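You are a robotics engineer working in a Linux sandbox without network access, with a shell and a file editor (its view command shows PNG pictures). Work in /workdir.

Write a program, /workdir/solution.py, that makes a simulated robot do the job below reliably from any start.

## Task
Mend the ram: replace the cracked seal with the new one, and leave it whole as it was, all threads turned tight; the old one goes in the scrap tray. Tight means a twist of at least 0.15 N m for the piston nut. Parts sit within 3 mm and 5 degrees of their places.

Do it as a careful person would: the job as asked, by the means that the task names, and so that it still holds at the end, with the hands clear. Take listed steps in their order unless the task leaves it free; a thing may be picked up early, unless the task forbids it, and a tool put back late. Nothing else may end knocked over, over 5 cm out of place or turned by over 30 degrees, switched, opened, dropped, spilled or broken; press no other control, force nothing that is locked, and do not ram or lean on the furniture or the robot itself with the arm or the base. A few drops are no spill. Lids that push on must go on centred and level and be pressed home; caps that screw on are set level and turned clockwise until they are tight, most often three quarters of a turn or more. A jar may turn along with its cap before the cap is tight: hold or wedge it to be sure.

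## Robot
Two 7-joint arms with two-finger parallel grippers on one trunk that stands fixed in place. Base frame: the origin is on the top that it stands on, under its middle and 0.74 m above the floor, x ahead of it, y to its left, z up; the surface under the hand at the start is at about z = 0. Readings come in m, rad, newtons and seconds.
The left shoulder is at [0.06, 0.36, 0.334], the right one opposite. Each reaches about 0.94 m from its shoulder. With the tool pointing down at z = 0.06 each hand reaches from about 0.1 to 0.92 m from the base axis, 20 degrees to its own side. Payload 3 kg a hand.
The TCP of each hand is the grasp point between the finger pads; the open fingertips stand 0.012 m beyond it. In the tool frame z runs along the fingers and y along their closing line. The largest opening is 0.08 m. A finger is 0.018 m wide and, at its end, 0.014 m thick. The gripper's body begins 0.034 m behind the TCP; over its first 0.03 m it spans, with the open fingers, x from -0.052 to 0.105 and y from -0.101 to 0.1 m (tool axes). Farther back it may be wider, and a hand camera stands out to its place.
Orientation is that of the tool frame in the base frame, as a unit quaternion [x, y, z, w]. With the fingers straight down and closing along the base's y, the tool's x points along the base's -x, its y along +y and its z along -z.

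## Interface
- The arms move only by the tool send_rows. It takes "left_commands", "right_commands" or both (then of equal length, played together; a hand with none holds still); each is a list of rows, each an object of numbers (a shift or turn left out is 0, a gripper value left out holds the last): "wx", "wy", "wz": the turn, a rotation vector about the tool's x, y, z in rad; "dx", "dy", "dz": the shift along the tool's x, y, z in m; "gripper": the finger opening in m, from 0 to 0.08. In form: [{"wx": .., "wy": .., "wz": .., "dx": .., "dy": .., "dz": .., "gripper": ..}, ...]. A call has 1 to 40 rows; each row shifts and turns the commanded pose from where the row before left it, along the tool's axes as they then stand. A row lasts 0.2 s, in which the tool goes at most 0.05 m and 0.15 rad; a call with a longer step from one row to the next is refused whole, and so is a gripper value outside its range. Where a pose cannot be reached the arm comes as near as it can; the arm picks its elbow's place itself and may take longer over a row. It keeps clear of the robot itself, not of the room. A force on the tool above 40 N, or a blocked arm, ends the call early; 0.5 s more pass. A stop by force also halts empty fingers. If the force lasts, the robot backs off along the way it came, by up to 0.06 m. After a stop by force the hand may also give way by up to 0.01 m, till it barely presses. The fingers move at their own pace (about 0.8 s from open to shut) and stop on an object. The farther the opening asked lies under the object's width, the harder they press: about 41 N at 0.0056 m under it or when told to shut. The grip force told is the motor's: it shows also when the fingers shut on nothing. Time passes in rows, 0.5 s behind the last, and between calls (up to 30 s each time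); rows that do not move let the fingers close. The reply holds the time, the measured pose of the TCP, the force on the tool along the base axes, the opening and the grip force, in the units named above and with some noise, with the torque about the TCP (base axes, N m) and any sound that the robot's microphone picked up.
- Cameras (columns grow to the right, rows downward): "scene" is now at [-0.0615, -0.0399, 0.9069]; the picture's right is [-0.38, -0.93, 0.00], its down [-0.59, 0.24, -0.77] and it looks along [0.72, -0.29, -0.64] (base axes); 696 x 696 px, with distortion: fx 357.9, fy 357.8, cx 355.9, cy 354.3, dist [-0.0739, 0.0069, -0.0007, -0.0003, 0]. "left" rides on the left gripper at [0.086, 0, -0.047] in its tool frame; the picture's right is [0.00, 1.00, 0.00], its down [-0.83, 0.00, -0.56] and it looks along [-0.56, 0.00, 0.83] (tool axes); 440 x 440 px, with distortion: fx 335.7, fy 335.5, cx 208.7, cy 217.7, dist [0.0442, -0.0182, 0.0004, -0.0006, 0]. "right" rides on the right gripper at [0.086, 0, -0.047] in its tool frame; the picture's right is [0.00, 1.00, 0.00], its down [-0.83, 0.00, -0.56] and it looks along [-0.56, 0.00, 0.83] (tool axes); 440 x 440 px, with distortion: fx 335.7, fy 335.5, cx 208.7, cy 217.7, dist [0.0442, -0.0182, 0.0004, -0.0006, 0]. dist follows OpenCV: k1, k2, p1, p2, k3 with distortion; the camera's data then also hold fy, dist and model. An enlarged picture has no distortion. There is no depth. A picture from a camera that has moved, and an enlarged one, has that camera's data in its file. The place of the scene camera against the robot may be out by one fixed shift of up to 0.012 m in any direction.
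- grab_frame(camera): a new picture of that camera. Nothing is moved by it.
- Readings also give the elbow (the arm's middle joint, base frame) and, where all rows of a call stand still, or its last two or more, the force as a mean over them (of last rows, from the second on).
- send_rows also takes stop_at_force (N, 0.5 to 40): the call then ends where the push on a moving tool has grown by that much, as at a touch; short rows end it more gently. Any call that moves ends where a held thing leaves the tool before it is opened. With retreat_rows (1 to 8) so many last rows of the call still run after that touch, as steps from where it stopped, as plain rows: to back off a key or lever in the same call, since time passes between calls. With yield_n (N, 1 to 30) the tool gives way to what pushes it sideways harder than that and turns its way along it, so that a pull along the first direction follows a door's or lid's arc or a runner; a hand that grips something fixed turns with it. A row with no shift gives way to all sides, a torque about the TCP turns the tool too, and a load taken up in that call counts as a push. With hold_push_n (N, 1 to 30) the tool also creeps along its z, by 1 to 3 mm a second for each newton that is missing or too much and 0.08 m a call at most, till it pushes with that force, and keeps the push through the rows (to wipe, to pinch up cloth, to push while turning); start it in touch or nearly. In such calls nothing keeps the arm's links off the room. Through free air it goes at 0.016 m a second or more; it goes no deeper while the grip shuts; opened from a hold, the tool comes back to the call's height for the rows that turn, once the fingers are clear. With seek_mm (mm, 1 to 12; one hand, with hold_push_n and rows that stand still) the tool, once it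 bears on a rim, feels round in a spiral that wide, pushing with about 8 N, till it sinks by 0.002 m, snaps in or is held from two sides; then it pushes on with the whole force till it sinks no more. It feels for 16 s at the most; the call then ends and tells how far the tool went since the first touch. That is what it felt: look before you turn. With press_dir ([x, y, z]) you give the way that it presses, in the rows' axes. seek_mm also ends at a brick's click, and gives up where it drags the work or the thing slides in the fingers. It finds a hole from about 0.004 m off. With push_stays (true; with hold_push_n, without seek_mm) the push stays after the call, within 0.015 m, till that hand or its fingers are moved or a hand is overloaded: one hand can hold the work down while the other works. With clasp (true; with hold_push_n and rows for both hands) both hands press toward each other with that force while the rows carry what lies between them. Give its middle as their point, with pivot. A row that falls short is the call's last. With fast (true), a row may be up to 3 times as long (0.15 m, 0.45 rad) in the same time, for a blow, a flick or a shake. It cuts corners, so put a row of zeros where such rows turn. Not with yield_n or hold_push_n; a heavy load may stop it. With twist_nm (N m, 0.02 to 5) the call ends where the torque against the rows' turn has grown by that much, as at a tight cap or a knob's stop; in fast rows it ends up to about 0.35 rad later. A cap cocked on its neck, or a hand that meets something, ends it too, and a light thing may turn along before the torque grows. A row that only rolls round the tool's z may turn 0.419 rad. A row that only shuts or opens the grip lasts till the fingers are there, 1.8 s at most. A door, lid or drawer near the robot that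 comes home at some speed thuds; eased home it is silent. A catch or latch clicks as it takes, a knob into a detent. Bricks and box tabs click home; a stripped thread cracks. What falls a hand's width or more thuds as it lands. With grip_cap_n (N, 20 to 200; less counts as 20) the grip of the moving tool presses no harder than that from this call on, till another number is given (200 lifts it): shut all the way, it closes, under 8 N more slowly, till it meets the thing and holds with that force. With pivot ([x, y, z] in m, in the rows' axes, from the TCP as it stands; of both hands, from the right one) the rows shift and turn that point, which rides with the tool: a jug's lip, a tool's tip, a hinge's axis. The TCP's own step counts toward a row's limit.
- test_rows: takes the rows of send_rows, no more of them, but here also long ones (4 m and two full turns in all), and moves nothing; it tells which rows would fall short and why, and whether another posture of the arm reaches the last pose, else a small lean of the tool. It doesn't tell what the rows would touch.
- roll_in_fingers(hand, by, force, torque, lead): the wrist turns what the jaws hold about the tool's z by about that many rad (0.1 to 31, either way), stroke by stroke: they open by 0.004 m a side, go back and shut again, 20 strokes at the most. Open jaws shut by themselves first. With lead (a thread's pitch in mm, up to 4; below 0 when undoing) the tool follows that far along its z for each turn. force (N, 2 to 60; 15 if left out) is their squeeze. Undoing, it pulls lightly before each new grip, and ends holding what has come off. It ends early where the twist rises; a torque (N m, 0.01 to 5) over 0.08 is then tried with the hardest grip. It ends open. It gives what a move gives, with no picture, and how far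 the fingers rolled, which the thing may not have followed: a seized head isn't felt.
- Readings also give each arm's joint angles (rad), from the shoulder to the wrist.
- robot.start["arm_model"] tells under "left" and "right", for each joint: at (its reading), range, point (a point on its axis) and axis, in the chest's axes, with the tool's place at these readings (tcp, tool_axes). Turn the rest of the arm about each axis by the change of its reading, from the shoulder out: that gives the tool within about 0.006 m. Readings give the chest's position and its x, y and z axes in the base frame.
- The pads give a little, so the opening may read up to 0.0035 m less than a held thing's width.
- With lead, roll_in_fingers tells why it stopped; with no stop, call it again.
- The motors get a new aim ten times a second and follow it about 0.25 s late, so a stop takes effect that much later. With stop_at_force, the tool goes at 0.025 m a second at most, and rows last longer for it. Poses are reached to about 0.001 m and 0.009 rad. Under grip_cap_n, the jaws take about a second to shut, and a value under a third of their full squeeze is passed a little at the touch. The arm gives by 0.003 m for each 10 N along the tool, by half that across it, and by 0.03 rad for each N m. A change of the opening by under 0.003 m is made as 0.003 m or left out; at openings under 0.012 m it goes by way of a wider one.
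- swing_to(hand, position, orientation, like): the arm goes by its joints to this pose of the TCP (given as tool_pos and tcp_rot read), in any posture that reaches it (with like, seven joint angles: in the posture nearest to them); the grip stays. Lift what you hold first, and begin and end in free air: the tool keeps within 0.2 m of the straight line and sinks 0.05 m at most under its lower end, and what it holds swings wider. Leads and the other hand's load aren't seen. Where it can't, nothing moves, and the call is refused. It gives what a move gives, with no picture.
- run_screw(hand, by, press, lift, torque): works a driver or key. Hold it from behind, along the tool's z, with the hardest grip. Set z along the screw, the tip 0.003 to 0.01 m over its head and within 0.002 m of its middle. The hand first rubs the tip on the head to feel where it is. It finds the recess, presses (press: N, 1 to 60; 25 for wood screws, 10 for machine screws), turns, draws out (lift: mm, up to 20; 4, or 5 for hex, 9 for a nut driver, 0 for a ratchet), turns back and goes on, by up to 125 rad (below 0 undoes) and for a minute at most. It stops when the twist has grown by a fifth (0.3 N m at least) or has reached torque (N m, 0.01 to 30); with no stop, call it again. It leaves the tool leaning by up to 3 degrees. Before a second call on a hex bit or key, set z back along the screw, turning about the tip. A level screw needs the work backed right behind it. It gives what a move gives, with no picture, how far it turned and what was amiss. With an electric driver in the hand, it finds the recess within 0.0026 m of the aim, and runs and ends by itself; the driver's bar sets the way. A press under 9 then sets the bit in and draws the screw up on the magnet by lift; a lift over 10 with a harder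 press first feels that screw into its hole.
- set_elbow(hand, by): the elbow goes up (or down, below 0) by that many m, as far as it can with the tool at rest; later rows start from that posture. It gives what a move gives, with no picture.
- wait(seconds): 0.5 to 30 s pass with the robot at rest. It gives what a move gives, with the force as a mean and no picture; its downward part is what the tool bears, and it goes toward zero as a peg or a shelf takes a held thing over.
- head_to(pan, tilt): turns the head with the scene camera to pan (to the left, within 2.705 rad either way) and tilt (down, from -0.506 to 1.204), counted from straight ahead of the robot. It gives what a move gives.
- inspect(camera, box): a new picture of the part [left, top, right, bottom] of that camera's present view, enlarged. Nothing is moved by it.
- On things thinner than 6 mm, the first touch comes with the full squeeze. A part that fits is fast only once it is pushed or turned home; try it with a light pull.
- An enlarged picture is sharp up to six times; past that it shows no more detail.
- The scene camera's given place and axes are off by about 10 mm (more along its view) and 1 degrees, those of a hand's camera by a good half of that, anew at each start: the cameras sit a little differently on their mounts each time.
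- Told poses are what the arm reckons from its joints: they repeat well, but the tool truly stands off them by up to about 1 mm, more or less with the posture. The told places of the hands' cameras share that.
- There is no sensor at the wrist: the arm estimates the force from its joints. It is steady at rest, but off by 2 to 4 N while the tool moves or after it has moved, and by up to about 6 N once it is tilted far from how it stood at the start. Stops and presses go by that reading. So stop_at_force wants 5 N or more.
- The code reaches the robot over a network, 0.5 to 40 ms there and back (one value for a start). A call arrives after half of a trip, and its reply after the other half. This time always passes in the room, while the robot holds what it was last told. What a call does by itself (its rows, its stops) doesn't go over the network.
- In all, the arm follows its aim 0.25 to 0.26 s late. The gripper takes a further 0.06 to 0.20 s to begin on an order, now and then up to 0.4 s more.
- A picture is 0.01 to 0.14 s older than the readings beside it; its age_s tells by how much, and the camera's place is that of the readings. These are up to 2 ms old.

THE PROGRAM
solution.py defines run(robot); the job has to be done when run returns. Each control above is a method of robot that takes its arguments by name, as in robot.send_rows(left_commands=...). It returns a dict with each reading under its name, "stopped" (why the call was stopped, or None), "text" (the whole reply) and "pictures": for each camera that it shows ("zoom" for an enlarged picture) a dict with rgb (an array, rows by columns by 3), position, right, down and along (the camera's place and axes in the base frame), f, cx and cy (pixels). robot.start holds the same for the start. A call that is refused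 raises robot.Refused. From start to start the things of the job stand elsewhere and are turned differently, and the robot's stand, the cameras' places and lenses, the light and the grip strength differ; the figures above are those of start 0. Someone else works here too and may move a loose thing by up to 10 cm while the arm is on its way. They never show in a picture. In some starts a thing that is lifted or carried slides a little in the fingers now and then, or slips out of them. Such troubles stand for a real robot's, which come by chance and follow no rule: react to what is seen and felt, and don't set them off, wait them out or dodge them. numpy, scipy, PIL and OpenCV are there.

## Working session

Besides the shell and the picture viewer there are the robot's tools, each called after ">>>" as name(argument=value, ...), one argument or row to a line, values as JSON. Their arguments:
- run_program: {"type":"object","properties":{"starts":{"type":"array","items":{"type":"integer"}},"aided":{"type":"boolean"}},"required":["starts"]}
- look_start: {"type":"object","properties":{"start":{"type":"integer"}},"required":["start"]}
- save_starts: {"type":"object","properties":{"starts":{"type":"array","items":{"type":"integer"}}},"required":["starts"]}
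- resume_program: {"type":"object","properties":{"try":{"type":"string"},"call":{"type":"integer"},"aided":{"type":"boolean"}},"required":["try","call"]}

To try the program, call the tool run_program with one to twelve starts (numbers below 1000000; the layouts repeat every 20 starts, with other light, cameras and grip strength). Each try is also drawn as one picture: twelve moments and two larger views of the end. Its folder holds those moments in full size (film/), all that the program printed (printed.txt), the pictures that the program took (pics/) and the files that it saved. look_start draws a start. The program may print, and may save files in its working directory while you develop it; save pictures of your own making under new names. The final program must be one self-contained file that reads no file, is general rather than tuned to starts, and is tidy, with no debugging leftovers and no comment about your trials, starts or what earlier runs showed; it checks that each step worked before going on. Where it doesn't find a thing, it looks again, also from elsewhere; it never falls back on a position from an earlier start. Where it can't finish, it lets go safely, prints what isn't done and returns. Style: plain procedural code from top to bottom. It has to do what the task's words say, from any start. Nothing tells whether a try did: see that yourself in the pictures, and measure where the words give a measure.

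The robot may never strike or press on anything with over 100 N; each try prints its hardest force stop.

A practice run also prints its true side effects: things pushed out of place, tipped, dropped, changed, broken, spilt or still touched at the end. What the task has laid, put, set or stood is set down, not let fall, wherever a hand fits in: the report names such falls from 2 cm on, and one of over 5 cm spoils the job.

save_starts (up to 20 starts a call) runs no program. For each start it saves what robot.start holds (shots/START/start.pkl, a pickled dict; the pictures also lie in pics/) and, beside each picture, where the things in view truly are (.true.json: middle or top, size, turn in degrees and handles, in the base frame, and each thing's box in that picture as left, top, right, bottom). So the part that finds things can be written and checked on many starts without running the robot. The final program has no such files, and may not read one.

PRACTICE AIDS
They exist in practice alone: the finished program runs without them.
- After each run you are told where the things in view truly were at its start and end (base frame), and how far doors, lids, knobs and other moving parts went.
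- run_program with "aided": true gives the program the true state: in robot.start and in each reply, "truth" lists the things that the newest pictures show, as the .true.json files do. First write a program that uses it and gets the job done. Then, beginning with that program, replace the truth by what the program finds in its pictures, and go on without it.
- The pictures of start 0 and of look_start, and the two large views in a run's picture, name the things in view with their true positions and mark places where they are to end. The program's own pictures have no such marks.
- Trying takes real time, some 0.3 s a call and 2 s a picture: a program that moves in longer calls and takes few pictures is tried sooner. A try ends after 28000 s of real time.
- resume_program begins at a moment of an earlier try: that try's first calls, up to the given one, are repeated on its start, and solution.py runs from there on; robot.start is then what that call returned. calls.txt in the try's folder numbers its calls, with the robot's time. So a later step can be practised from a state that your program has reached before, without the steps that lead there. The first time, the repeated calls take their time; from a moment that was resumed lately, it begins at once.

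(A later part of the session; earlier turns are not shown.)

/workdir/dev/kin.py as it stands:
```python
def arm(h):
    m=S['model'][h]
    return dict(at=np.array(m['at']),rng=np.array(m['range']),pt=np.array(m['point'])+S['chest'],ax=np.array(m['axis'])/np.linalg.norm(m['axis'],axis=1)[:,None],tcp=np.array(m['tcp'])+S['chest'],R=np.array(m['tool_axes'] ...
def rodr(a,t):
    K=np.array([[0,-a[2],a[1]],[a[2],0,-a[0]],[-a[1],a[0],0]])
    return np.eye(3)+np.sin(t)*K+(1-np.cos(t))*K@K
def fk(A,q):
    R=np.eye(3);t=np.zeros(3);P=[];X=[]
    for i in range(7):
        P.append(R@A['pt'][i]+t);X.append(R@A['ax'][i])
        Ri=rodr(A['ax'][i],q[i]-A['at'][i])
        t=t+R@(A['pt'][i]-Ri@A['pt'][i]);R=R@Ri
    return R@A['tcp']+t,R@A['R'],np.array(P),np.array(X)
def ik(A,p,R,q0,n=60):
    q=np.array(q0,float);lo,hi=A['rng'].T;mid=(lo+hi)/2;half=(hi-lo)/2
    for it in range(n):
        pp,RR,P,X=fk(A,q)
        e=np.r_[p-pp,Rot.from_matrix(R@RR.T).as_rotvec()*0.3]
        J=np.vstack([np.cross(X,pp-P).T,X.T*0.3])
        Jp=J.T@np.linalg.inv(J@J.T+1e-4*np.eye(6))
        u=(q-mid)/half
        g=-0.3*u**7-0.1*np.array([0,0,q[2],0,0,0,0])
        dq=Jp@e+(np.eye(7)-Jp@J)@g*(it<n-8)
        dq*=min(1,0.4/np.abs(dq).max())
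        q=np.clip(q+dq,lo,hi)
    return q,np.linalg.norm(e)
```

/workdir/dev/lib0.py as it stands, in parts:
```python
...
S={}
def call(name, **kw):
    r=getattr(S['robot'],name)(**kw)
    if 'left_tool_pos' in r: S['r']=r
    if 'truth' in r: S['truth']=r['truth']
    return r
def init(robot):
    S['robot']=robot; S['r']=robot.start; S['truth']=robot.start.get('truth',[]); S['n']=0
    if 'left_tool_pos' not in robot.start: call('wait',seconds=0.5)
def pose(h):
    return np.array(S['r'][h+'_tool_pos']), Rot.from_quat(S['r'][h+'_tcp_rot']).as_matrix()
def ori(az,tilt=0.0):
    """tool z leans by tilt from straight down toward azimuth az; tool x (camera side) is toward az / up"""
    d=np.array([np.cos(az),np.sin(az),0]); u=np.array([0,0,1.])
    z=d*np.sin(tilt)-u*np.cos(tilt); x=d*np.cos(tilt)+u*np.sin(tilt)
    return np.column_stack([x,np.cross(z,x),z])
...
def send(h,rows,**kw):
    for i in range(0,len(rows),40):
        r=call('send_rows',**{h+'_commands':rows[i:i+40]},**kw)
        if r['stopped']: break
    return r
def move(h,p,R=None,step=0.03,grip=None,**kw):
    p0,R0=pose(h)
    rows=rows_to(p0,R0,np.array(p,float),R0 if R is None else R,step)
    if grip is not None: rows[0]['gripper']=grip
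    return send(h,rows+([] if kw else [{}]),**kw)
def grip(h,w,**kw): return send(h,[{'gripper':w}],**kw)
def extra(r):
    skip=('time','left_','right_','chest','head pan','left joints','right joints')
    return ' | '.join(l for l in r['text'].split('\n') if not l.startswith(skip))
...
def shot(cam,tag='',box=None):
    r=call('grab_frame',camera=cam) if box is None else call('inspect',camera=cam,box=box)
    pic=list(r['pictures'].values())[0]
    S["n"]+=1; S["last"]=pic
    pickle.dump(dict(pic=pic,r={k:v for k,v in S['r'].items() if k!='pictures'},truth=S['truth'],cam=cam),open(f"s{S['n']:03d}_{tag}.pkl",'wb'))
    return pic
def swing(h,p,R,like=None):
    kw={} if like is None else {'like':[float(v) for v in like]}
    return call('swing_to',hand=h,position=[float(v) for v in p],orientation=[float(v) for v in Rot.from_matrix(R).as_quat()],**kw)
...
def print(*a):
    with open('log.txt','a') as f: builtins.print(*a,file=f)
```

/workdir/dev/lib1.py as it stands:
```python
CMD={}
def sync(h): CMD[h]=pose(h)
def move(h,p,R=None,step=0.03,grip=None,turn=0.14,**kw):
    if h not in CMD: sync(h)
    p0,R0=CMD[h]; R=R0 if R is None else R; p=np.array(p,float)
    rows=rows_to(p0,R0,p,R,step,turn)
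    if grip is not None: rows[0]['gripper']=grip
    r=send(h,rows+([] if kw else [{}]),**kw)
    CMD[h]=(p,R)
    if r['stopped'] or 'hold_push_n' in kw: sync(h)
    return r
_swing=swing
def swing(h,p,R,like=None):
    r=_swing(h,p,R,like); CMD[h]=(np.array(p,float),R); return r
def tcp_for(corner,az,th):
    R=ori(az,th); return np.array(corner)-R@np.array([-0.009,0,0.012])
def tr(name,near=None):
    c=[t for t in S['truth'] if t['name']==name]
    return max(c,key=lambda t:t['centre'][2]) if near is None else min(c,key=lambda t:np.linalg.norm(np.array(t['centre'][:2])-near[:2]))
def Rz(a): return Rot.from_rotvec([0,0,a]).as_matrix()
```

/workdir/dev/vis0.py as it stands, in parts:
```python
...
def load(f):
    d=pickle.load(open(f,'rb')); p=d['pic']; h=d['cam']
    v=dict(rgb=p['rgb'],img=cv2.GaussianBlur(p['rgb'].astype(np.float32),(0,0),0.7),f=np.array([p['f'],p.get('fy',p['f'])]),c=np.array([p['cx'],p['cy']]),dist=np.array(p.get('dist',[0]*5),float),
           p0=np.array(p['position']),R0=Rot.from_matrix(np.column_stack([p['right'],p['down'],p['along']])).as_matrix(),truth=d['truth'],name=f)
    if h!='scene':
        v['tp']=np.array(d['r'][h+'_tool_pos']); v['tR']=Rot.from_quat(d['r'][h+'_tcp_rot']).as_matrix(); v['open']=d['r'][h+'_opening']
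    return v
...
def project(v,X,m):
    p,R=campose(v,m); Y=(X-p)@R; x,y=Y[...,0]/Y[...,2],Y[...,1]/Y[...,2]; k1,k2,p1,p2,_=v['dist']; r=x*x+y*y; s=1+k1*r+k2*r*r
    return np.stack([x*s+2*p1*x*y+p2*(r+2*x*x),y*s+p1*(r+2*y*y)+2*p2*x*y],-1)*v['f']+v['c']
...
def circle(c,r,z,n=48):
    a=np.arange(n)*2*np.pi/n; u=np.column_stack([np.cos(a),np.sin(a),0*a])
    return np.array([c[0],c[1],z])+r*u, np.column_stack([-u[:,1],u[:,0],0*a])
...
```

View /workdir/v/a.png

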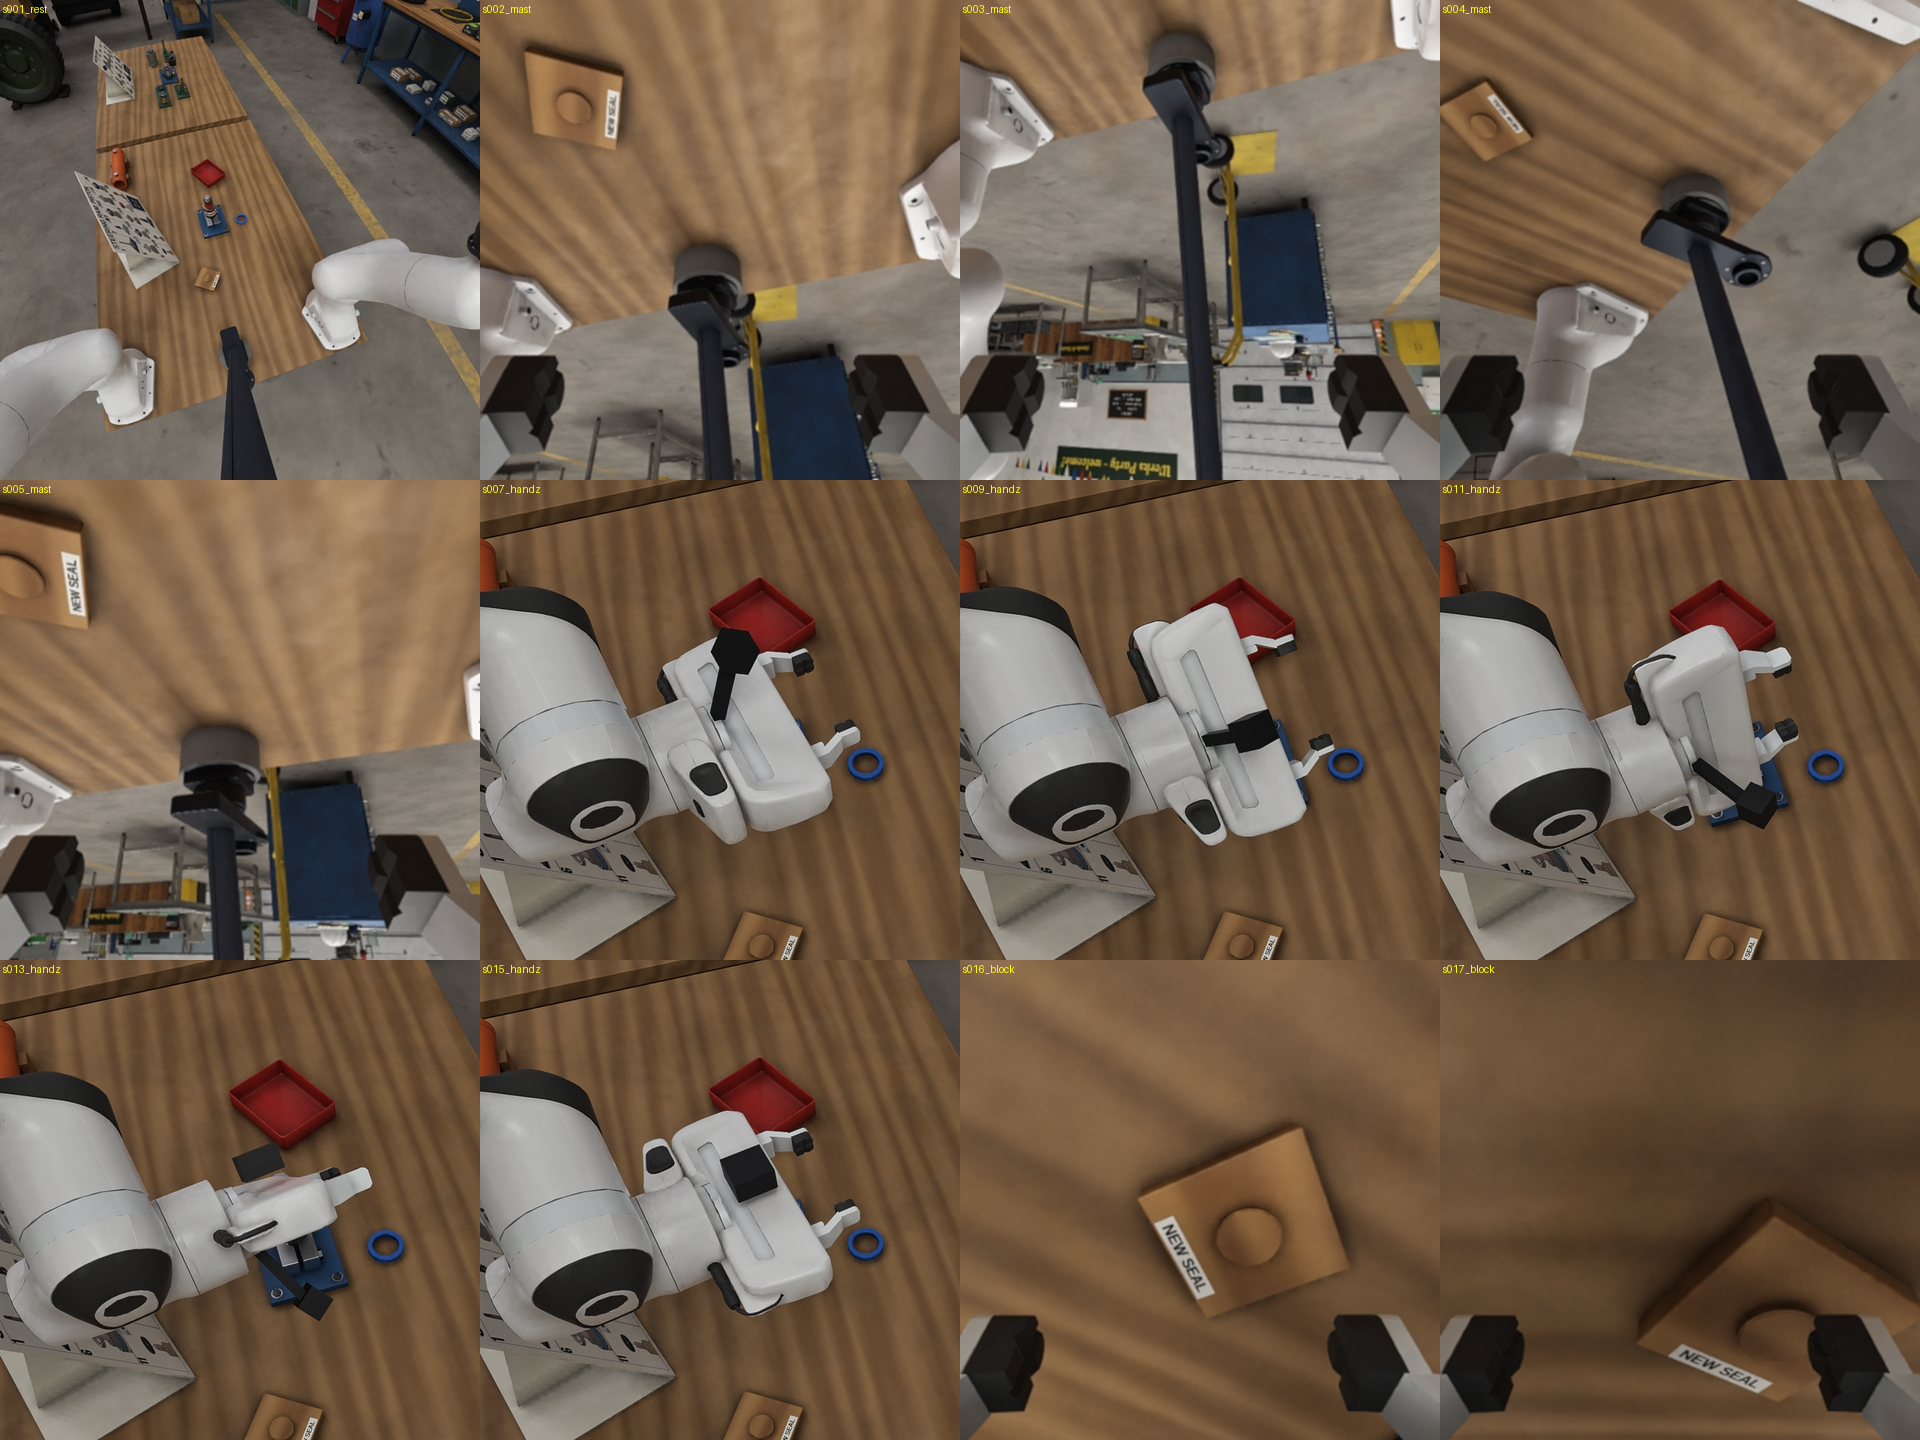

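```bash
cd /workdir/dev; cat > /tmp/t.py <<'E'
import sys; sys.path.insert(0,'.')
from vis0 import *
exec(open('lib0.py').read().split('import builtins')[0]); exec(open('kin.py').read())
st=pickle.load(open('../shots/0/start.pkl','rb')); S['model']=st['arm_model']; S['chest']=np.array(st['chest position'])
def boxedges(lo,hi):
    import itertools
    c=np.array(list(itertools.product(*zip(lo,hi)))); E=[]
    for i in range(8):
        for j in range(i):
            if (c[i]!=c[j]).sum()==1: E.append((c[i],c[j]))
    return E
w=0.04
B=[((-0.009,w,-0.008),(0.009,w+0.014,0.012)),((-0.0105,w+0.003,-0.04),(0.0105,w+0.027,-0.018)),((-0.009,-w-0.014,-0.008),(0.009,-w,0.012)),
((-0.02,-0.102,-0.06),(0.02,0.102,-0.034)),((-0.03,-0.102,-0.1),(0.03,0.102,-0.06)),((-0.052,-0.015,-0.08),(-0.03,0.015,-0.0455)),((0.072,-0.014,-0.075),(0.108,0.014,-0.04)),((-0.044,-0.044,-0.155),(0.044,0.044,-0.105)),((-0.02,-0.09,-0.135),(0.02,-0.04,-0.107))]
SP=[(1,0,-0.08,0.333,.055),(1,0,0,0.213,.06),(2,0,0.08,0.333,.055),(2,0,0,0.453,.06),(3,0,0,0.549,.06),(3,0.08,0.06,0.649,.055),(4,0.0825,-0.06,0.649,.055),(4,0,0,0.744,.06),(5,0,0,0.813,.06),(5,0,0.052,0.853,.045),(5,0,0.08,0.893,.035),(5,0,0.09,0.953,.04),(5,0,0.03,1.033,.055),(5,0,0.082,1.033,.052),(6,0,-0.009,1.033,.05),(6,-0.085,0,0.998,.05),(6,-0.085,0,1.04,.05)]
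def links(A,q):
    R=np.eye(3);t=np.zeros(3);L=[(R,t)]
    for i in range(7):
        Ri=rodr(A['ax'][i],q[i]-A['at'][i]); t=t+R@(A['pt'][i]-Ri@A['pt'][i]);R=R@Ri; L.append((R,t))
    return L
ims=[]
for f in ['007_handz','009_handz','013_handz','015_handz','006_hand','001_rest']:
    fn=f'../runs/011_start0/s{f}.pkl'; v=load(fn); r=pickle.load(open(fn,'rb'))['r']
    p=np.array(r['left_tool_pos']); R=Rot.from_quat(r['left_tcp_rot']).as_matrix(); m=np.array([0,0,0,0,0,0.]) if len(sys.argv)<2 else np.array(eval(sys.argv[1]))
    im=v['rgb'].copy()
    for lo,hi in B:
        for a,b in boxedges(lo,hi):
            u=project(v,np.array([p+R@a,p+R@b]),m); cv2.line(im,tuple(np.int32(u[0])),tuple(np.int32(u[1])),(0,255,0),1,cv2.LINE_AA)
    for h,y in (('left',0.36),('right',-0.36)):
        A=arm(h); L0=links(A,np.zeros(7)); L=links(A,r[h+'_joint angles'])
        for k,*c,rad in SP:
            c=np.array(c)+[0.06,y,0.001]; X=L[k][0]@(L0[k][0].T@(c-L0[k][1]))+L[k][1]
            d=(X-v['p0'])@v['R0'][:,2]
            if d>0.1: cv2.circle(im,tuple(np.int32(project(v,X,m))),int(rad/d*v['f'][0]),(255,0,0),1,cv2.LINE_AA)
    ims.append(im)
cv2.imwrite('../v/a.png',np.vstack([np.hstack(ims[:3]),np.hstack(ims[3:])])[:,:,::-1])
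E
python /tmp/t.py
```

```text
(no output)
```

View /workdir/v/a.png

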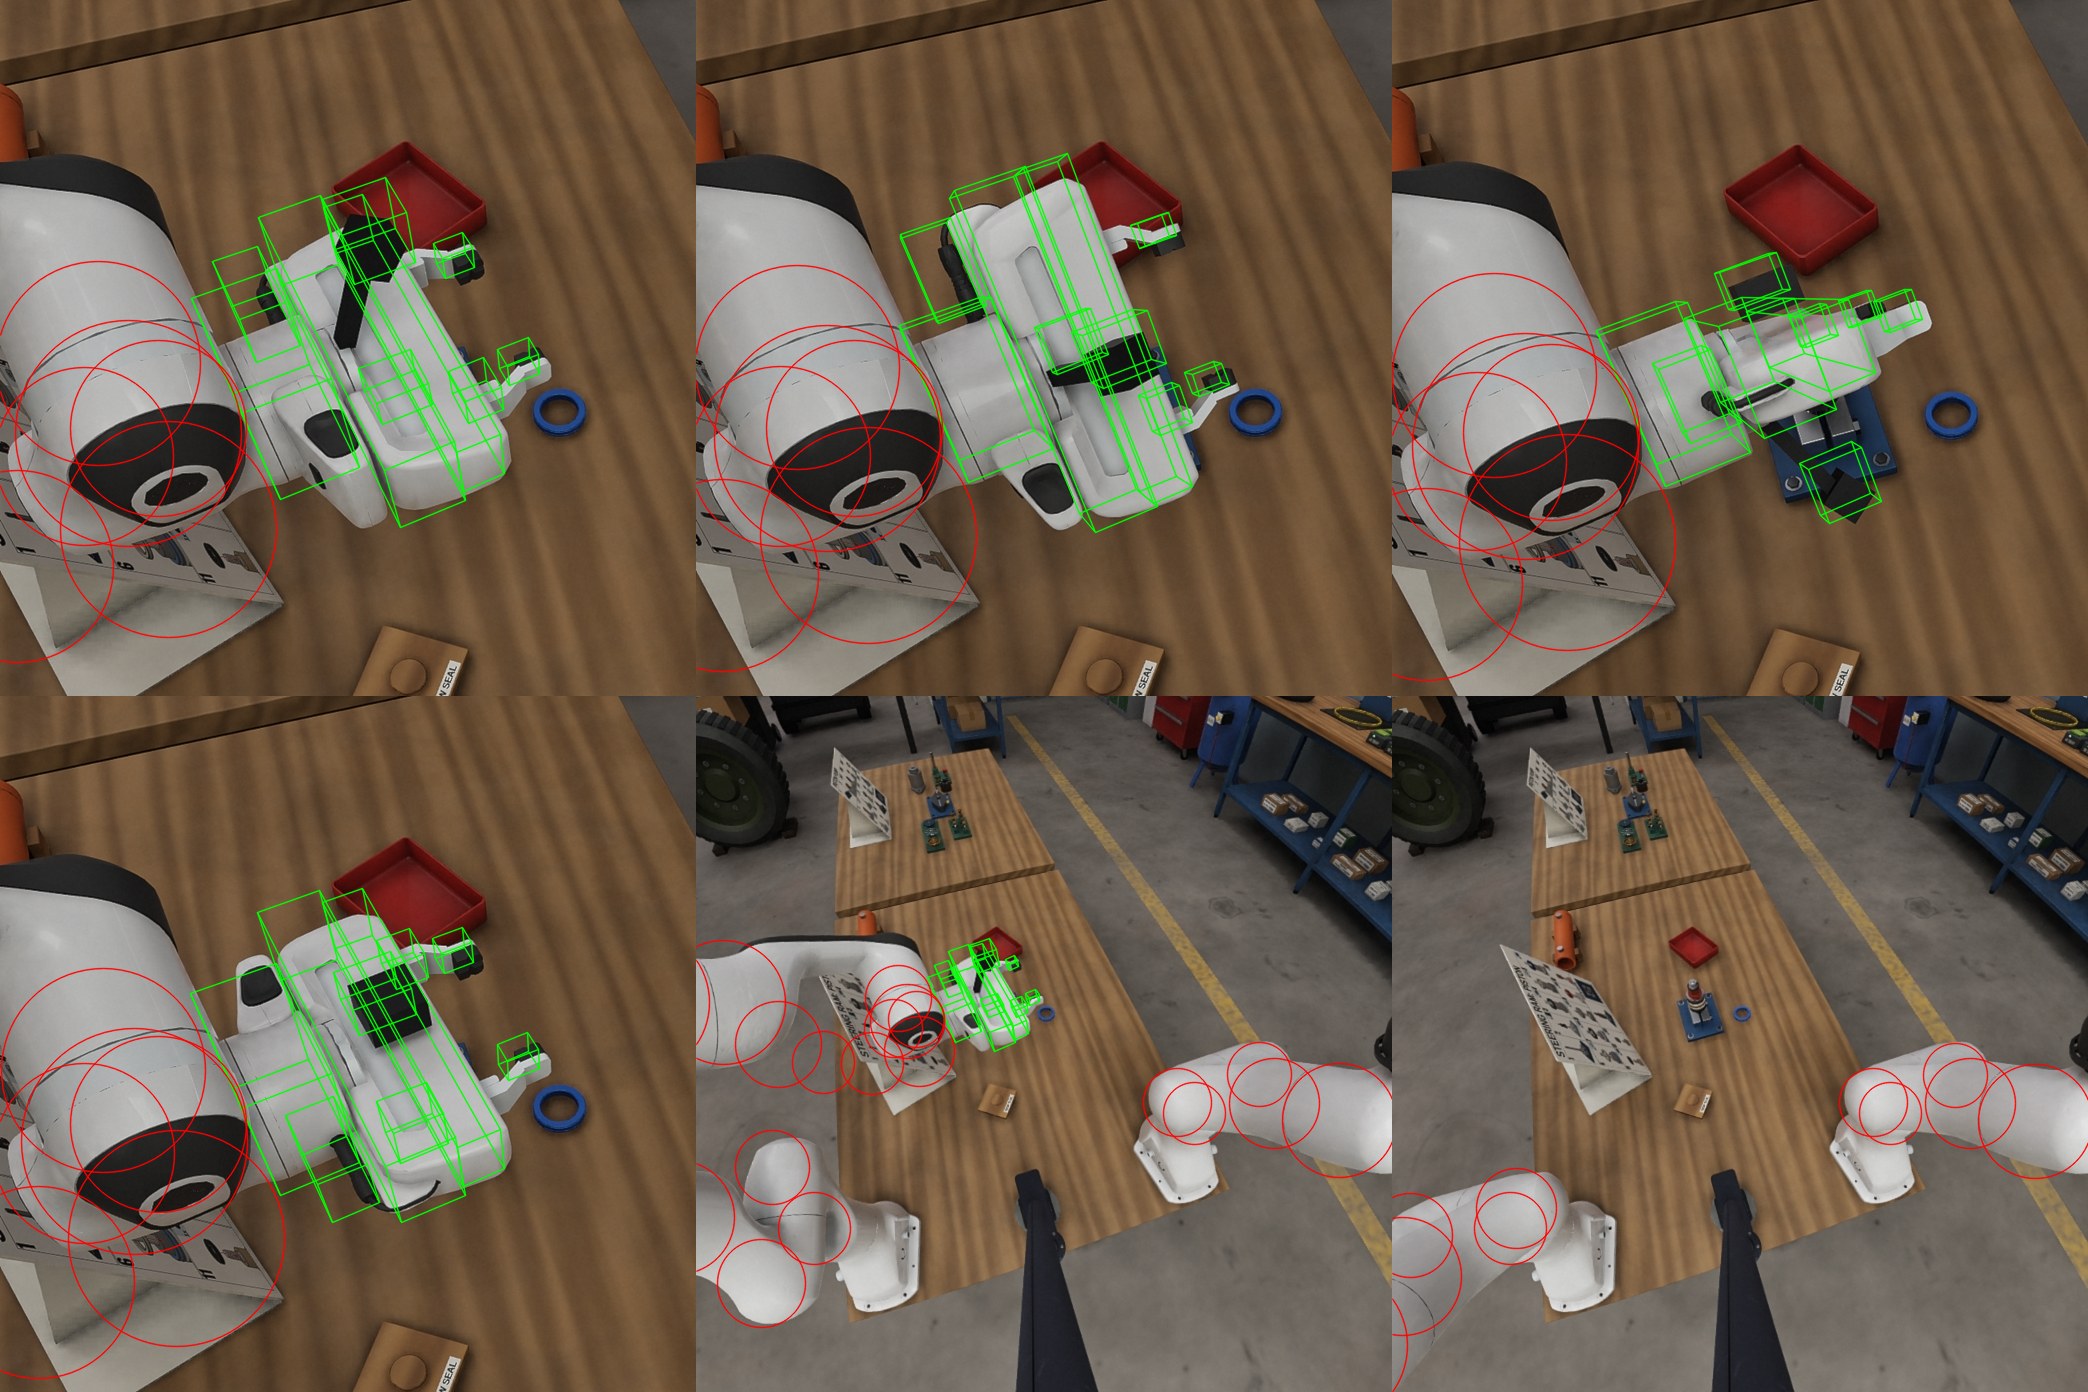

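```bash
cd /workdir/dev; cat > e6.py <<'E'
def lg(tag,h):
    r=S['r']; p,R=pose(h); n=[t for t in S['truth'] if t['name']=='piston nut']
    print(f"{tag}: t={r['time']} p={p} q7={r[h+'_joint angles'][6]} F={r[h+'_contact_force']} T={r[h+'_wrist_torque']} op={r[h+'_opening']} {extra(r)[:200]}", [(t['centre'],t['yaw'],t['tilt']) for t in n])
def run(robot):
    init(robot); h='right'; g='left'
    c=np.array([0.55,-0.06,0]); U=np.array([0,0,1.])
    swing(g,[0.3,0.45,0.42],ori(np.pi,0))
    swing(h,c+U*0.22,ori(np.pi/2),like=[0.4,0.1,0,2.2,0,0.8,1.7])
    z=0.1655; pitch=0.00175; a=4*np.pi/3
    for k in range(10):
        move(h,c+U*z,ori(np.pi/2),grip=0.032); grip(h,0.0)
        p0,R0=CMD[h]
        if k==0:
            lg('gripped',h)
            for j in range(6): send(h,[{'wz':-0.03}]); lg('  loosen',h)
            send(h,[{'wz':-(a-0.18)/11,'dz':-pitch*a/11/2/np.pi}]*11+[{}])
        else: send(h,[{'wz':-a/11,'dz':-pitch*a/11/2/np.pi}]*11+[{}])
        z+=pitch*2/3; lg('undo',h)
        if k<9: send(h,[{'gripper':0.032}]+[{'wz':a/11}]*11+[{}]); CMD[h]=(c+U*z,R0)
        else: CMD[h]=(c+U*z,R0@Rz(-a))
    move(h,c+U*0.20,step=0.01); shot(h,'nutheld'); shot(h,'nutheldz',box=[130,250,290,410]); lg('up',h)
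    off=np.array([0.001,0.0005,0])
    move(h,c+off+U*0.185); lg('over',h)
    move(h,c+off+U*0.16,step=0.002,stop_at_force=6); lg('touch',h); shot(h,'touch'); lg('touch',h)
    for k in range(12):
        lg('before',h)
        r=send(h,[{'wz':a/14,'dz':pitch*a/14/2/np.pi}]*14,twist_nm=0.3); lg('turn',h)
        if r['stopped']: break
        send(h,[{'gripper':0.032}]+[{'wz':-a/11}]*11+[{}]); grip(h,0.0)
    shot(h,'tight'); call('wait',seconds=1); lg('rest',h)
    for j in range(4): send(h,[{'wz':0.01},{},{}]); lg('  more',h)
    grip(h,0.04); call('wait',seconds=1); shot(h,'open'); lg('open',h)
    sync(h); move(h,c+U*0.2); shot(h,'end'); lg('end',h)
E
cat lib0.py lib1.py kin.py e6.py > ../solution.py
```

```text
(no output)
```

>>> run_program(
  starts=[0],
  aided=true,
)

```text
start 0: the program ran to its end; ended at 105 s after 65 calls; force stops 0; side effects: none; picture: runs/012_start0/film.png
truly, at the start (base frame, m): piston body middle [0.55, -0.06, 0.083], turned 0.0 degrees; guide ring middle [0.55, -0.06, 0.072], turned 0.0 degrees; backing ring middle [0.55, -0.06, 0.079], turned 0.0 degrees; new seal middle [0.52, -0.183, 0.005], turned -76.0 degrees; backing ring middle [0.55, -0.06, 0.095], turned 0.0 degrees; guide ring middle [0.55, -0.06, 0.102], turned 0.0 degrees; piston plate middle [0.55, -0.06, 0.112], turned 0.0 degrees; buffer ring middle [0.55, -0.06, 0.121], turned 0.0 degrees; cushion sleeve middle [0.55, -0.06, 0.135], turned 0.0 degrees; thick washer middle [0.55, -0.06, 0.148], turned 0.0 degrees; piston nut middle [0.55, -0.06, 0.157], turned 0.0 degrees; cracked seal middle [0.55, -0.06, 0.087], turned 0.0 degrees; ram scrap top [0.828, -0.108, 0.004], turned 26.0 degrees; leaflet middle [0.569, 0.271,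 0.133], turned 18.0 degrees
truly, at the end (base frame, m): piston body middle [0.55, -0.06, 0.083], turned 0.0 degrees; guide ring middle [0.55, -0.06, 0.072], turned 0.0 degrees; backing ring middle [0.55, -0.06, 0.079], turned 0.0 degrees; new seal middle [0.52, -0.183, 0.005], turned -76.0 degrees; backing ring middle [0.55, -0.06, 0.095], turned 0.0 degrees; guide ring middle [0.55, -0.06, 0.102], turned 0.0 degrees; piston plate middle [0.55, -0.06, 0.112], turned 0.0 degrees; buffer ring middle [0.55, -0.06, 0.121], turned 0.0 degrees; cushion sleeve middle [0.55, -0.06, 0.136], turned 0.0 degrees; thick washer middle [0.55, -0.06, 0.148], turned 0.0 degrees; piston nut middle [0.55, -0.06, 0.168], turned 170.0 degrees; cracked seal middle [0.55, -0.06, 0.087], turned 0.0 degrees; ram scrap top [0.828, -0.108, 0.004], turned 26.0 degrees; seal block middle [0.293, 0.023, 0.008], turned -35.0 degrees; scrap tray middle [0.828, -0.108, 0.016], turned 26.0 degrees; leaflet middle [0.569, 0.271, 0.133], turned 18.0 degrees
```

```bash
cd /workdir; cat runs/012_start0/log.txt | cut -c1-330
```

```text
gripped: t=8.2 p=[ 0.5498 -0.0601  0.1654] q7=2.054 F=[-0.6, -0.9, 0.4] T=[0.12, -0.05, -0.34] op=0.0184  [([0.55, -0.06, 0.157], 0.0, 0)]
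  loosen: t=9.0 p=[ 0.5498 -0.0601  0.1654] q7=2.023 F=[0.9, -0.3, 1.1] T=[0.07, -0.05, -0.29] op=0.0184  [([0.55, -0.06, 0.157], 2.0, 0)]
  loosen: t=9.7 p=[ 0.5498 -0.0601  0.1654] q7=1.995 F=[0.3, -0.9, 1.3] T=[0.11, -0.09, -0.24] op=0.0184  [([0.55, -0.06, 0.157], 4.0, 0)]
  loosen: t=10.5 p=[ 0.5498 -0.0601  0.1654] q7=1.97 F=[0.4, -0.8, 1.2] T=[-0.04, -0.06, -0.15] op=0.0184  [([0.55, -0.06, 0.157], 5.0, 0)]
  loosen: t=11.2 p=[ 0.5498 -0.0601  0.1654] q7=1.937 F=[0.5, -0.7, 1.6] T=[-0.1, -0.15, -0.06] op=0.0184  [([0.55, -0.06, 0.157], 7.0, 0)]
  loosen: t=12.0 p=[ 0.5498 -0.0601  0.1654] q7=1.913 F=[0.7, -0.9, 1.4] T=[0.0, -0.18, -0.03] op=0.0184  [([0.55, -0.06, 0.157], 8.0, 0)]
  loosen: t=12.7 p=[ 0.5498 -0.0601  0.1655] q7=1.878 F=[0.3, -0.9, 1.5] T=[0.08, -0.14, -0.08] op=0.0184  [([0.55, -0.06, 0.157], 11.0, 0)]
undo: t=15.7 p=[ 0.5496 -0.06    0.1667] q7=-1.948 F=[1.0, -1.1, 1.1] T=[0.14, -0.06, -0.22] op=0.0184  [([0.55, -0.06, 0.159], -120.0, 0)]
undo: t=24.1 p=[ 0.5498 -0.0599  0.1674] q7=-1.943 F=[-0.5, -0.6, 1.2] T=[-0.09, -0.19, -0.2] op=0.0184  [([0.55, -0.06, 0.16], 120.0, 0)]
undo: t=32.2 p=[ 0.5497 -0.0601  0.1689] q7=-1.939 F=[0.5, -1.4, 0.6] T=[0.01, -0.01, -0.25] op=0.0184  [([0.55, -0.06, 0.161], 0.0, 0)]
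undo: t=40.5 p=[ 0.5498 -0.0599  0.1699] q7=-1.958 F=[0.6, -1.7, 1.2] T=[0.15, 0.05, -0.43] op=0.0184  [([0.55, -0.06, 0.162], -120.0, 0)]
undo: t=48.6 p=[ 0.5495 -0.0597  0.1713] q7=-1.957 F=[0.9, -2.0, -0.2] T=[0.28, -0.07, -0.39] op=0.0184  [([0.55, -0.06, 0.163], 120.0, 0)]
undo: t=56.9 p=[ 0.5498 -0.0602  0.1724] q7=-1.96 F=[-0.2, -1.4, 1.8] T=[0.17, -0.25, -0.3] op=0.0184  [([0.55, -0.06, 0.164], 0.0, 0)]
undo: t=65.0 p=[ 0.5498 -0.0598  0.1734] q7=-1.957 F=[0.5, -2.9, 0.8] T=[0.32, -0.13, -0.37] op=0.0184  [([0.55, -0.06, 0.166], -120.0, 0)]
undo: t=73.2 p=[ 0.5499 -0.0599  0.1741] q7=-1.953 F=[0.5, -2.0, 0.0] T=[0.36, 0.02, -0.37] op=0.0184  [([0.55, -0.06, 0.167], 120.0, 0)]
undo: t=81.5 p=[ 0.5495 -0.06    0.1753] q7=-1.951 F=[0.3, -0.8, 0.9] T=[0.13, 0.09, -0.26] op=0.0184  [([0.55, -0.06, 0.168], 0.0, 0)]
undo: t=89.7 p=[ 0.5501 -0.0599  0.1771] q7=-1.955 F=[0.3, -1.7, 0.1] T=[0.2, -0.13, -0.4] op=0.0184  [([0.55, -0.06, 0.169], -120.0, 0)]
up: t=91.0 p=[ 0.5496 -0.0596  0.1997] q7=-1.97 F=[-0.2, -2.4, -0.9] T=[0.14, -0.12, -0.35] op=0.0184  [([0.55, -0.06, 0.192], -120.0, 0)]
over: t=92.0 p=[ 0.5508 -0.0596  0.1845] q7=-1.958 F=[1.0, -1.9, 0.7] T=[0.18, 0.02, 0.02] op=0.0184  [([0.551, -0.06, 0.177], -120.0, 0)]
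touch: t=93.8 p=[ 0.5502 -0.0602  0.1756] q7=-1.965 F=[-0.3, -0.2, 2.0] T=[0.03, -0.17, -0.12] op=0.0184 stopped in row 6 (right hand): the force on the tool changed by as much as was asked; the commanded pose now lies on the row's line, as far along as the tool got [([0.55, -0.06, 0.168], -120.0, 0)]
touch: t=93.8 p=[ 0.5502 -0.0602  0.1756] q7=-1.965 F=[-0.3, -0.2, 2.0] T=[0.03, -0.17, -0.12] op=0.0184 stopped in row 6 (right hand): the force on the tool changed by as much as was asked; the commanded pose now lies on the row's line, as far along as the tool got [([0.55, -0.06, 0.168], -120.0, 0)]
before: t=93.8 p=[ 0.5502 -0.0602  0.1756] q7=-1.965 F=[-0.3, -0.2, 2.0] T=[0.03, -0.17, -0.12] op=0.0184 stopped in row 6 (right hand): the force on the tool changed by as much as was asked; the commanded pose now lies on the row's line, as far along as the tool got [([0.55, -0.06, 0.168], -120.0, 0)]
turn: t=95.5 p=[ 0.5499 -0.0603  0.1752] q7=-0.824 F=[0.1, -1.0, 1.7] T=[0.1, 0.08, -0.2] op=0.0184 stopped in row 6 (right hand): the torque grew by the amount asked; the commanded pose is now the measured one [([0.55, -0.06, 0.168], 172.0, 0)]
rest: t=97.1 p=[ 0.5499 -0.0603  0.1752] q7=-0.822 F=[0.3, -1.0, 2.0] T=[0.09, 0.09, -0.2] op=0.0184  [([0.55, -0.06, 0.168], 172.0, 0)]
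  more: t=98.2 p=[ 0.5499 -0.0603  0.1752] q7=-0.813 F=[0.6, -1.0, 1.8] T=[0.06, 0.1, -0.34] op=0.0184  [([0.55, -0.06, 0.168], 171.0, 0)]
  more: t=99.4 p=[ 0.5499 -0.0603  0.1752] q7=-0.806 F=[0.7, -0.8, 1.1] T=[0.09, 0.1, -0.3] op=0.0184  [([0.55, -0.06, 0.168], 171.0, 0)]
  more: t=100.5 p=[ 0.5499 -0.0603  0.1752] q7=-0.799 F=[0.8, -1.0, 0.8] T=[0.13, 0.07, -0.23] op=0.0184  [([0.55, -0.06, 0.168], 170.0, 0)]
  more: t=101.7 p=[ 0.5499 -0.0603  0.1752] q7=-0.791 F=[0.4, -1.0, 0.6] T=[0.13, 0.02, -0.29] op=0.0184  [([0.55, -0.06, 0.168], 170.0, 0)]
open: t=104.2 p=[ 0.5499 -0.0603  0.1752] q7=-0.791 F=[0.4, -1.0, 0.5] T=[0.12, 0.02, -0.29] op=0.0403  [([0.55, -0.06, 0.168], 170.0, 0)]
end: t=105.2 p=[ 0.5496 -0.0604  0.2   ] q7=-0.799 F=[0.4, -0.4, 0.8] T=[0.24, -0.02, -0.45] op=0.0403  [([0.55, -0.06, 0.168], 170.0, 0)]
```

```bash
cd /workdir; grep -l roll_in runs/*/solution.py; grep -n "roll_in" runs/*/calls.txt | head; grep -h -i "rolled" runs/*/printed.txt runs/*/log.txt | cut -c1-600 | head; tail -22 runs/012_start0/calls.txt | cut -c1-150
```

```text
44 84.8 s send_rows
45 85.8 s send_rows
46 86.7 s send_rows
47 89.7 s send_rows
48 91.0 s send_rows
49 91.0 s grab_frame
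50 91.1 s inspect
51 92.0 s send_rows
52 93.8 s send_rows
53 93.9 s grab_frame
54 95.5 s send_rows
55 95.5 s grab_frame
56 97.1 s wait
57 98.2 s send_rows
58 99.4 s send_rows
59 100.5 s send_rows
60 101.7 s send_rows
61 102.6 s send_rows
62 104.2 s wait
63 104.2 s grab_frame
64 105.2 s send_rows
65 105.2 s grab_frame
```

```bash
cd /workdir/dev; python - <<'E'
s=open('e6.py').read().split('def run')[0].replace('[:200]','[:500]')
s+='''def run(robot):
    init(robot); h='right'; U=np.array([0,0,1.])
    call('wait',seconds=0.5); lg('start',h)
    for by in (3,6.28,20,20):
        r=call('roll_in_fingers',hand=h,by=by,force=20,torque=0.3,lead=1.75); print(r.keys()); lg('rolled',h); shot(h,'r'); lg('   ',h)
    r=call('roll_in_fingers',hand=h,by=3,force=20,torque=0.3,lead=1.75); lg('rolled again',h); shot(h,'r'); lg('   ',h)
    r=call('roll_in_fingers',hand=h,by=1,force=20,torque=0.6,lead=1.75); lg('rolled 0.6',h); shot(h,'r'); lg('   ',h)
    r=call('roll_in_fingers',hand=h,by=1,force=20,torque=1.2,lead=1.75); lg('rolled 1.2',h); shot(h,'r'); lg('   ',h)
    r=call('roll_in_fingers',hand=h,by=1,force=20,torque=3,lead=1.75); lg('rolled 3',h); shot(h,'r'); lg('   ',h)
'''
open('e7.py','w').write(s)
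E
cat lib0.py lib1.py kin.py e7.py > ../solution.py
```

```text
(no output)
```

>>> resume_program(
  try="012_start0",
  call=52,
  aided=true,
)

```text
start 0: the program ran to its end; ended at 298 s after 17 calls; force stops 0; side effects: none; picture: runs/013_start0/film.png
truly, at the start (base frame, m): piston body middle [0.55, -0.06, 0.083], turned 0.0 degrees; guide ring middle [0.55, -0.06, 0.072], turned 0.0 degrees; backing ring middle [0.55, -0.06, 0.079], turned 0.0 degrees; new seal middle [0.52, -0.183, 0.005], turned -76.0 degrees; backing ring middle [0.55, -0.06, 0.095], turned 0.0 degrees; guide ring middle [0.55, -0.06, 0.102], turned 0.0 degrees; piston plate middle [0.55, -0.06, 0.112], turned 0.0 degrees; buffer ring middle [0.55, -0.06, 0.121], turned 0.0 degrees; cushion sleeve middle [0.55, -0.06, 0.135], turned 0.0 degrees; thick washer middle [0.55, -0.06, 0.148], turned 0.0 degrees; piston nut middle [0.55, -0.06, 0.157], turned 0.0 degrees; cracked seal middle [0.55, -0.06, 0.087], turned 0.0 degrees; ram scrap top [0.828, -0.108, 0.004], turned 26.0 degrees; leaflet middle [0.569, 0.271, 0.133], turned 18.0 degrees
truly, at the end (base frame, m): piston body middle [0.55, -0.06, 0.083], turned 0.0 degrees; guide ring middle [0.55, -0.06, 0.072], turned 0.0 degrees; backing ring middle [0.55, -0.06, 0.079], turned 0.0 degrees; new seal middle [0.52, -0.183, 0.005], turned -76.0 degrees; backing ring middle [0.55, -0.06, 0.095], turned 0.0 degrees; guide ring middle [0.55, -0.06, 0.102], turned 0.0 degrees; piston plate middle [0.55, -0.06, 0.111], turned 0.0 degrees; buffer ring middle [0.55, -0.06, 0.121], turned 0.0 degrees; cushion sleeve middle [0.55, -0.06, 0.135], turned -1.0 degrees; thick washer middle [0.55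, -0.06, 0.148], turned -1.0 degrees; piston nut middle [0.55, -0.06, 0.157], turned -140.0 degrees; cracked seal middle [0.55, -0.06, 0.087], turned 0.0 degrees; ram scrap top [0.828, -0.108, 0.004], turned 26.0 degrees; seal block middle [0.293, 0.023, 0.008], turned -35.0 degrees; scrap tray middle [0.828, -0.108, 0.016], turned 26.0 degrees; leaflet middle [0.569, 0.271, 0.133], turned 18.0 degrees
```

```bash
cd /workdir; cat runs/013_start0/log.txt | cut -c1-700
```

```text
start: t=94.8 p=[ 0.5501 -0.0601  0.1757] q7=-1.965 F=[-5.0, -2.6, 3.4] T=[0.03, -0.18, -0.11] op=0.0184  [([0.55, -0.06, 0.168], -120.0, 0)]
dict_keys(['stopped', 'text', 'time', 'left_tool_pos', 'left_tcp_rot', 'left_contact_force', 'left_mean force', 'left_wrist_torque', 'left_opening', 'left_grasp_force', 'left_joint angles', 'left_elbow', 'right_tool_pos', 'right_tcp_rot', 'right_contact_force', 'right_mean force', 'right_wrist_torque', 'right_opening', 'right_grasp_force', 'right_joint angles', 'right_elbow', 'chest position', 'chest axes', 'head pan, tilt', 'fingers rolled', 'strokes', 'truth', 'pictures'])
rolled: t=102.9 p=[ 0.5509 -0.0594  0.1748] q7=0.939 F=[0.4, -1.7, 2.0] T=[-0.01, -0.02, -0.1] op=0.0296 fingers rolled: 3.002 | strokes: 2 [([0.55, -0.06, 0.167], 68.0, 0)]
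   : t=102.9 p=[ 0.5509 -0.0594  0.1748] q7=0.939 F=[0.4, -1.7, 2.0] T=[-0.01, -0.02, -0.1] op=0.0296 fingers rolled: 3.002 | strokes: 2 [([0.55, -0.06, 0.167], 68.0, 0)]
dict_keys(['stopped', 'text', 'time', 'left_tool_pos', 'left_tcp_rot', 'left_contact_force', 'left_mean force', 'left_wrist_torque', 'left_opening', 'left_grasp_force', 'left_joint angles', 'left_elbow', 'right_tool_pos', 'right_tcp_rot', 'right_contact_force', 'right_mean force', 'right_wrist_torque', 'right_opening', 'right_grasp_force', 'right_joint angles', 'right_elbow', 'chest position', 'chest axes', 'head pan, tilt', 'fingers rolled', 'strokes', 'truth', 'pictures'])
rolled: t=129.7 p=[ 0.5501 -0.0601  0.1729] q7=0.949 F=[0.0, -1.3, 1.5] T=[0.08, -0.01, -0.2] op=0.0296 fingers rolled: 6.283 | strokes: 3 [([0.55, -0.06, 0.165], 68.0, 0)]
   : t=129.7 p=[ 0.5501 -0.0601  0.1729] q7=0.949 F=[0.0, -1.3, 1.5] T=[0.08, -0.01, -0.2] op=0.0296 fingers rolled: 6.283 | strokes: 3 [([0.55, -0.06, 0.165], 68.0, 0)]
dict_keys(['stopped', 'text', 'time', 'left_tool_pos', 'left_tcp_rot', 'left_contact_force', 'left_mean force', 'left_wrist_torque', 'left_opening', 'left_grasp_force', 'left_joint angles', 'left_elbow', 'right_tool_pos', 'right_tcp_rot', 'right_contact_force', 'right_mean force', 'right_wrist_torque', 'right_opening', 'right_grasp_force', 'right_joint angles', 'right_elbow', 'chest position', 'chest axes', 'head pan, tilt', 'fingers rolled', 'strokes', 'truth', 'pictures'])
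rolled: t=199.3 p=[ 0.5488 -0.0598  0.1686] q7=1.799 F=[-0.5, -0.8, 1.3] T=[0.27, -0.29, -0.14] op=0.0296 fingers rolled: 19.722 | strokes: 7 [([0.55, -0.06, 0.16], 17.0, 0)]
   : t=199.3 p=[ 0.5488 -0.0598  0.1686] q7=1.799 F=[-0.5, -0.8, 1.3] T=[0.27, -0.29, -0.14] op=0.0296 fingers rolled: 19.722 | strokes: 7 [([0.55, -0.06, 0.16], 17.0, 0)]
dict_keys(['stopped', 'text', 'time', 'left_tool_pos', 'left_tcp_rot', 'left_contact_force', 'left_mean force', 'left_wrist_torque', 'left_opening', 'left_grasp_force', 'left_joint angles', 'left_elbow', 'right_tool_pos', 'right_tcp_rot', 'right_contact_force', 'right_mean force', 'right_wrist_torque', 'right_opening', 'right_grasp_force', 'right_joint angles', 'right_elbow', 'chest position', 'chest axes', 'head pan, tilt', 'fingers rolled', 'strokes', 'truth', 'pictures'])
rolled: t=251.9 p=[ 0.5504 -0.0601  0.1653] q7=0.398 F=[0.5, -1.5, 1.3] T=[0.06, -0.11, -0.2] op=0.0304 fingers rolled: 8.57 | strokes: 6 | stopped: the twist at the wrist rose to the torque asked for [([0.55, -0.06, 0.157], -139.0, 0)]
   : t=251.9 p=[ 0.5504 -0.0601  0.1653] q7=0.398 F=[0.5, -1.5, 1.3] T=[0.06, -0.11, -0.2] op=0.0304 fingers rolled: 8.57 | strokes: 6 | stopped: the twist at the wrist rose to the torque asked for [([0.55, -0.06, 0.157], -139.0, 0)]
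rolled again: t=263.5 p=[ 0.5503 -0.0601  0.165 ] q7=0.436 F=[-0.1, -2.1, 1.8] T=[0.13, -0.08, -0.16] op=0.0298 fingers rolled: 0.017 | strokes: 2 | stopped: the twist at the wrist rose to the torque asked for [([0.55, -0.06, 0.157], -139.0, 0)]
   : t=263.5 p=[ 0.5503 -0.0601  0.165 ] q7=0.436 F=[-0.1, -2.1, 1.8] T=[0.13, -0.08, -0.16] op=0.0298 fingers rolled: 0.017 | strokes: 2 | stopped: the twist at the wrist rose to the torque asked for [([0.55, -0.06, 0.157], -139.0, 0)]
rolled 0.6: t=271.3 p=[ 0.5503 -0.0604  0.1648] q7=1.393 F=[0.1, -0.5, 0.8] T=[-0.03, -0.02, -0.04] op=0.0298 fingers rolled: 0.995 | strokes: 1 [([0.55, -0.06, 0.157], -140.0, 0)]
   : t=271.3 p=[ 0.5503 -0.0604  0.1648] q7=1.393 F=[0.1, -0.5, 0.8] T=[-0.03, -0.02, -0.04] op=0.0298 fingers rolled: 0.995 | strokes: 1 [([0.55, -0.06, 0.157], -140.0, 0)]
rolled 1.2: t=284.2 p=[ 0.5504 -0.0611  0.1646] q7=1.606 F=[-0.5, -0.4, 0.8] T=[0.02, -0.03, -0.08] op=0.0301 fingers rolled: 0.995 | strokes: 1 [([0.55, -0.06, 0.157], -140.0, 0)]
   : t=284.2 p=[ 0.5504 -0.0611  0.1646] q7=1.606 F=[-0.5, -0.4, 0.8] T=[0.02, -0.03, -0.08] op=0.0301 fingers rolled: 0.995 | strokes: 1 [([0.55, -0.06, 0.157], -140.0, 0)]
rolled 3: t=297.5 p=[ 0.5501 -0.0622  0.165 ] q7=1.637 F=[0.6, -1.7, 0.7] T=[0.23, 0.02, -0.21] op=0.0322 fingers rolled: 0.995 | strokes: 1 [([0.55, -0.06, 0.157], -140.0, 0)]
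   : t=297.5 p=[ 0.5501 -0.0622  0.165 ] q7=1.637 F=[0.6, -1.7, 0.7] T=[0.23, 0.02, -0.21] op=0.0322 fingers rolled: 0.995 | strokes: 1 [([0.55, -0.06, 0.157], -140.0, 0)]
```

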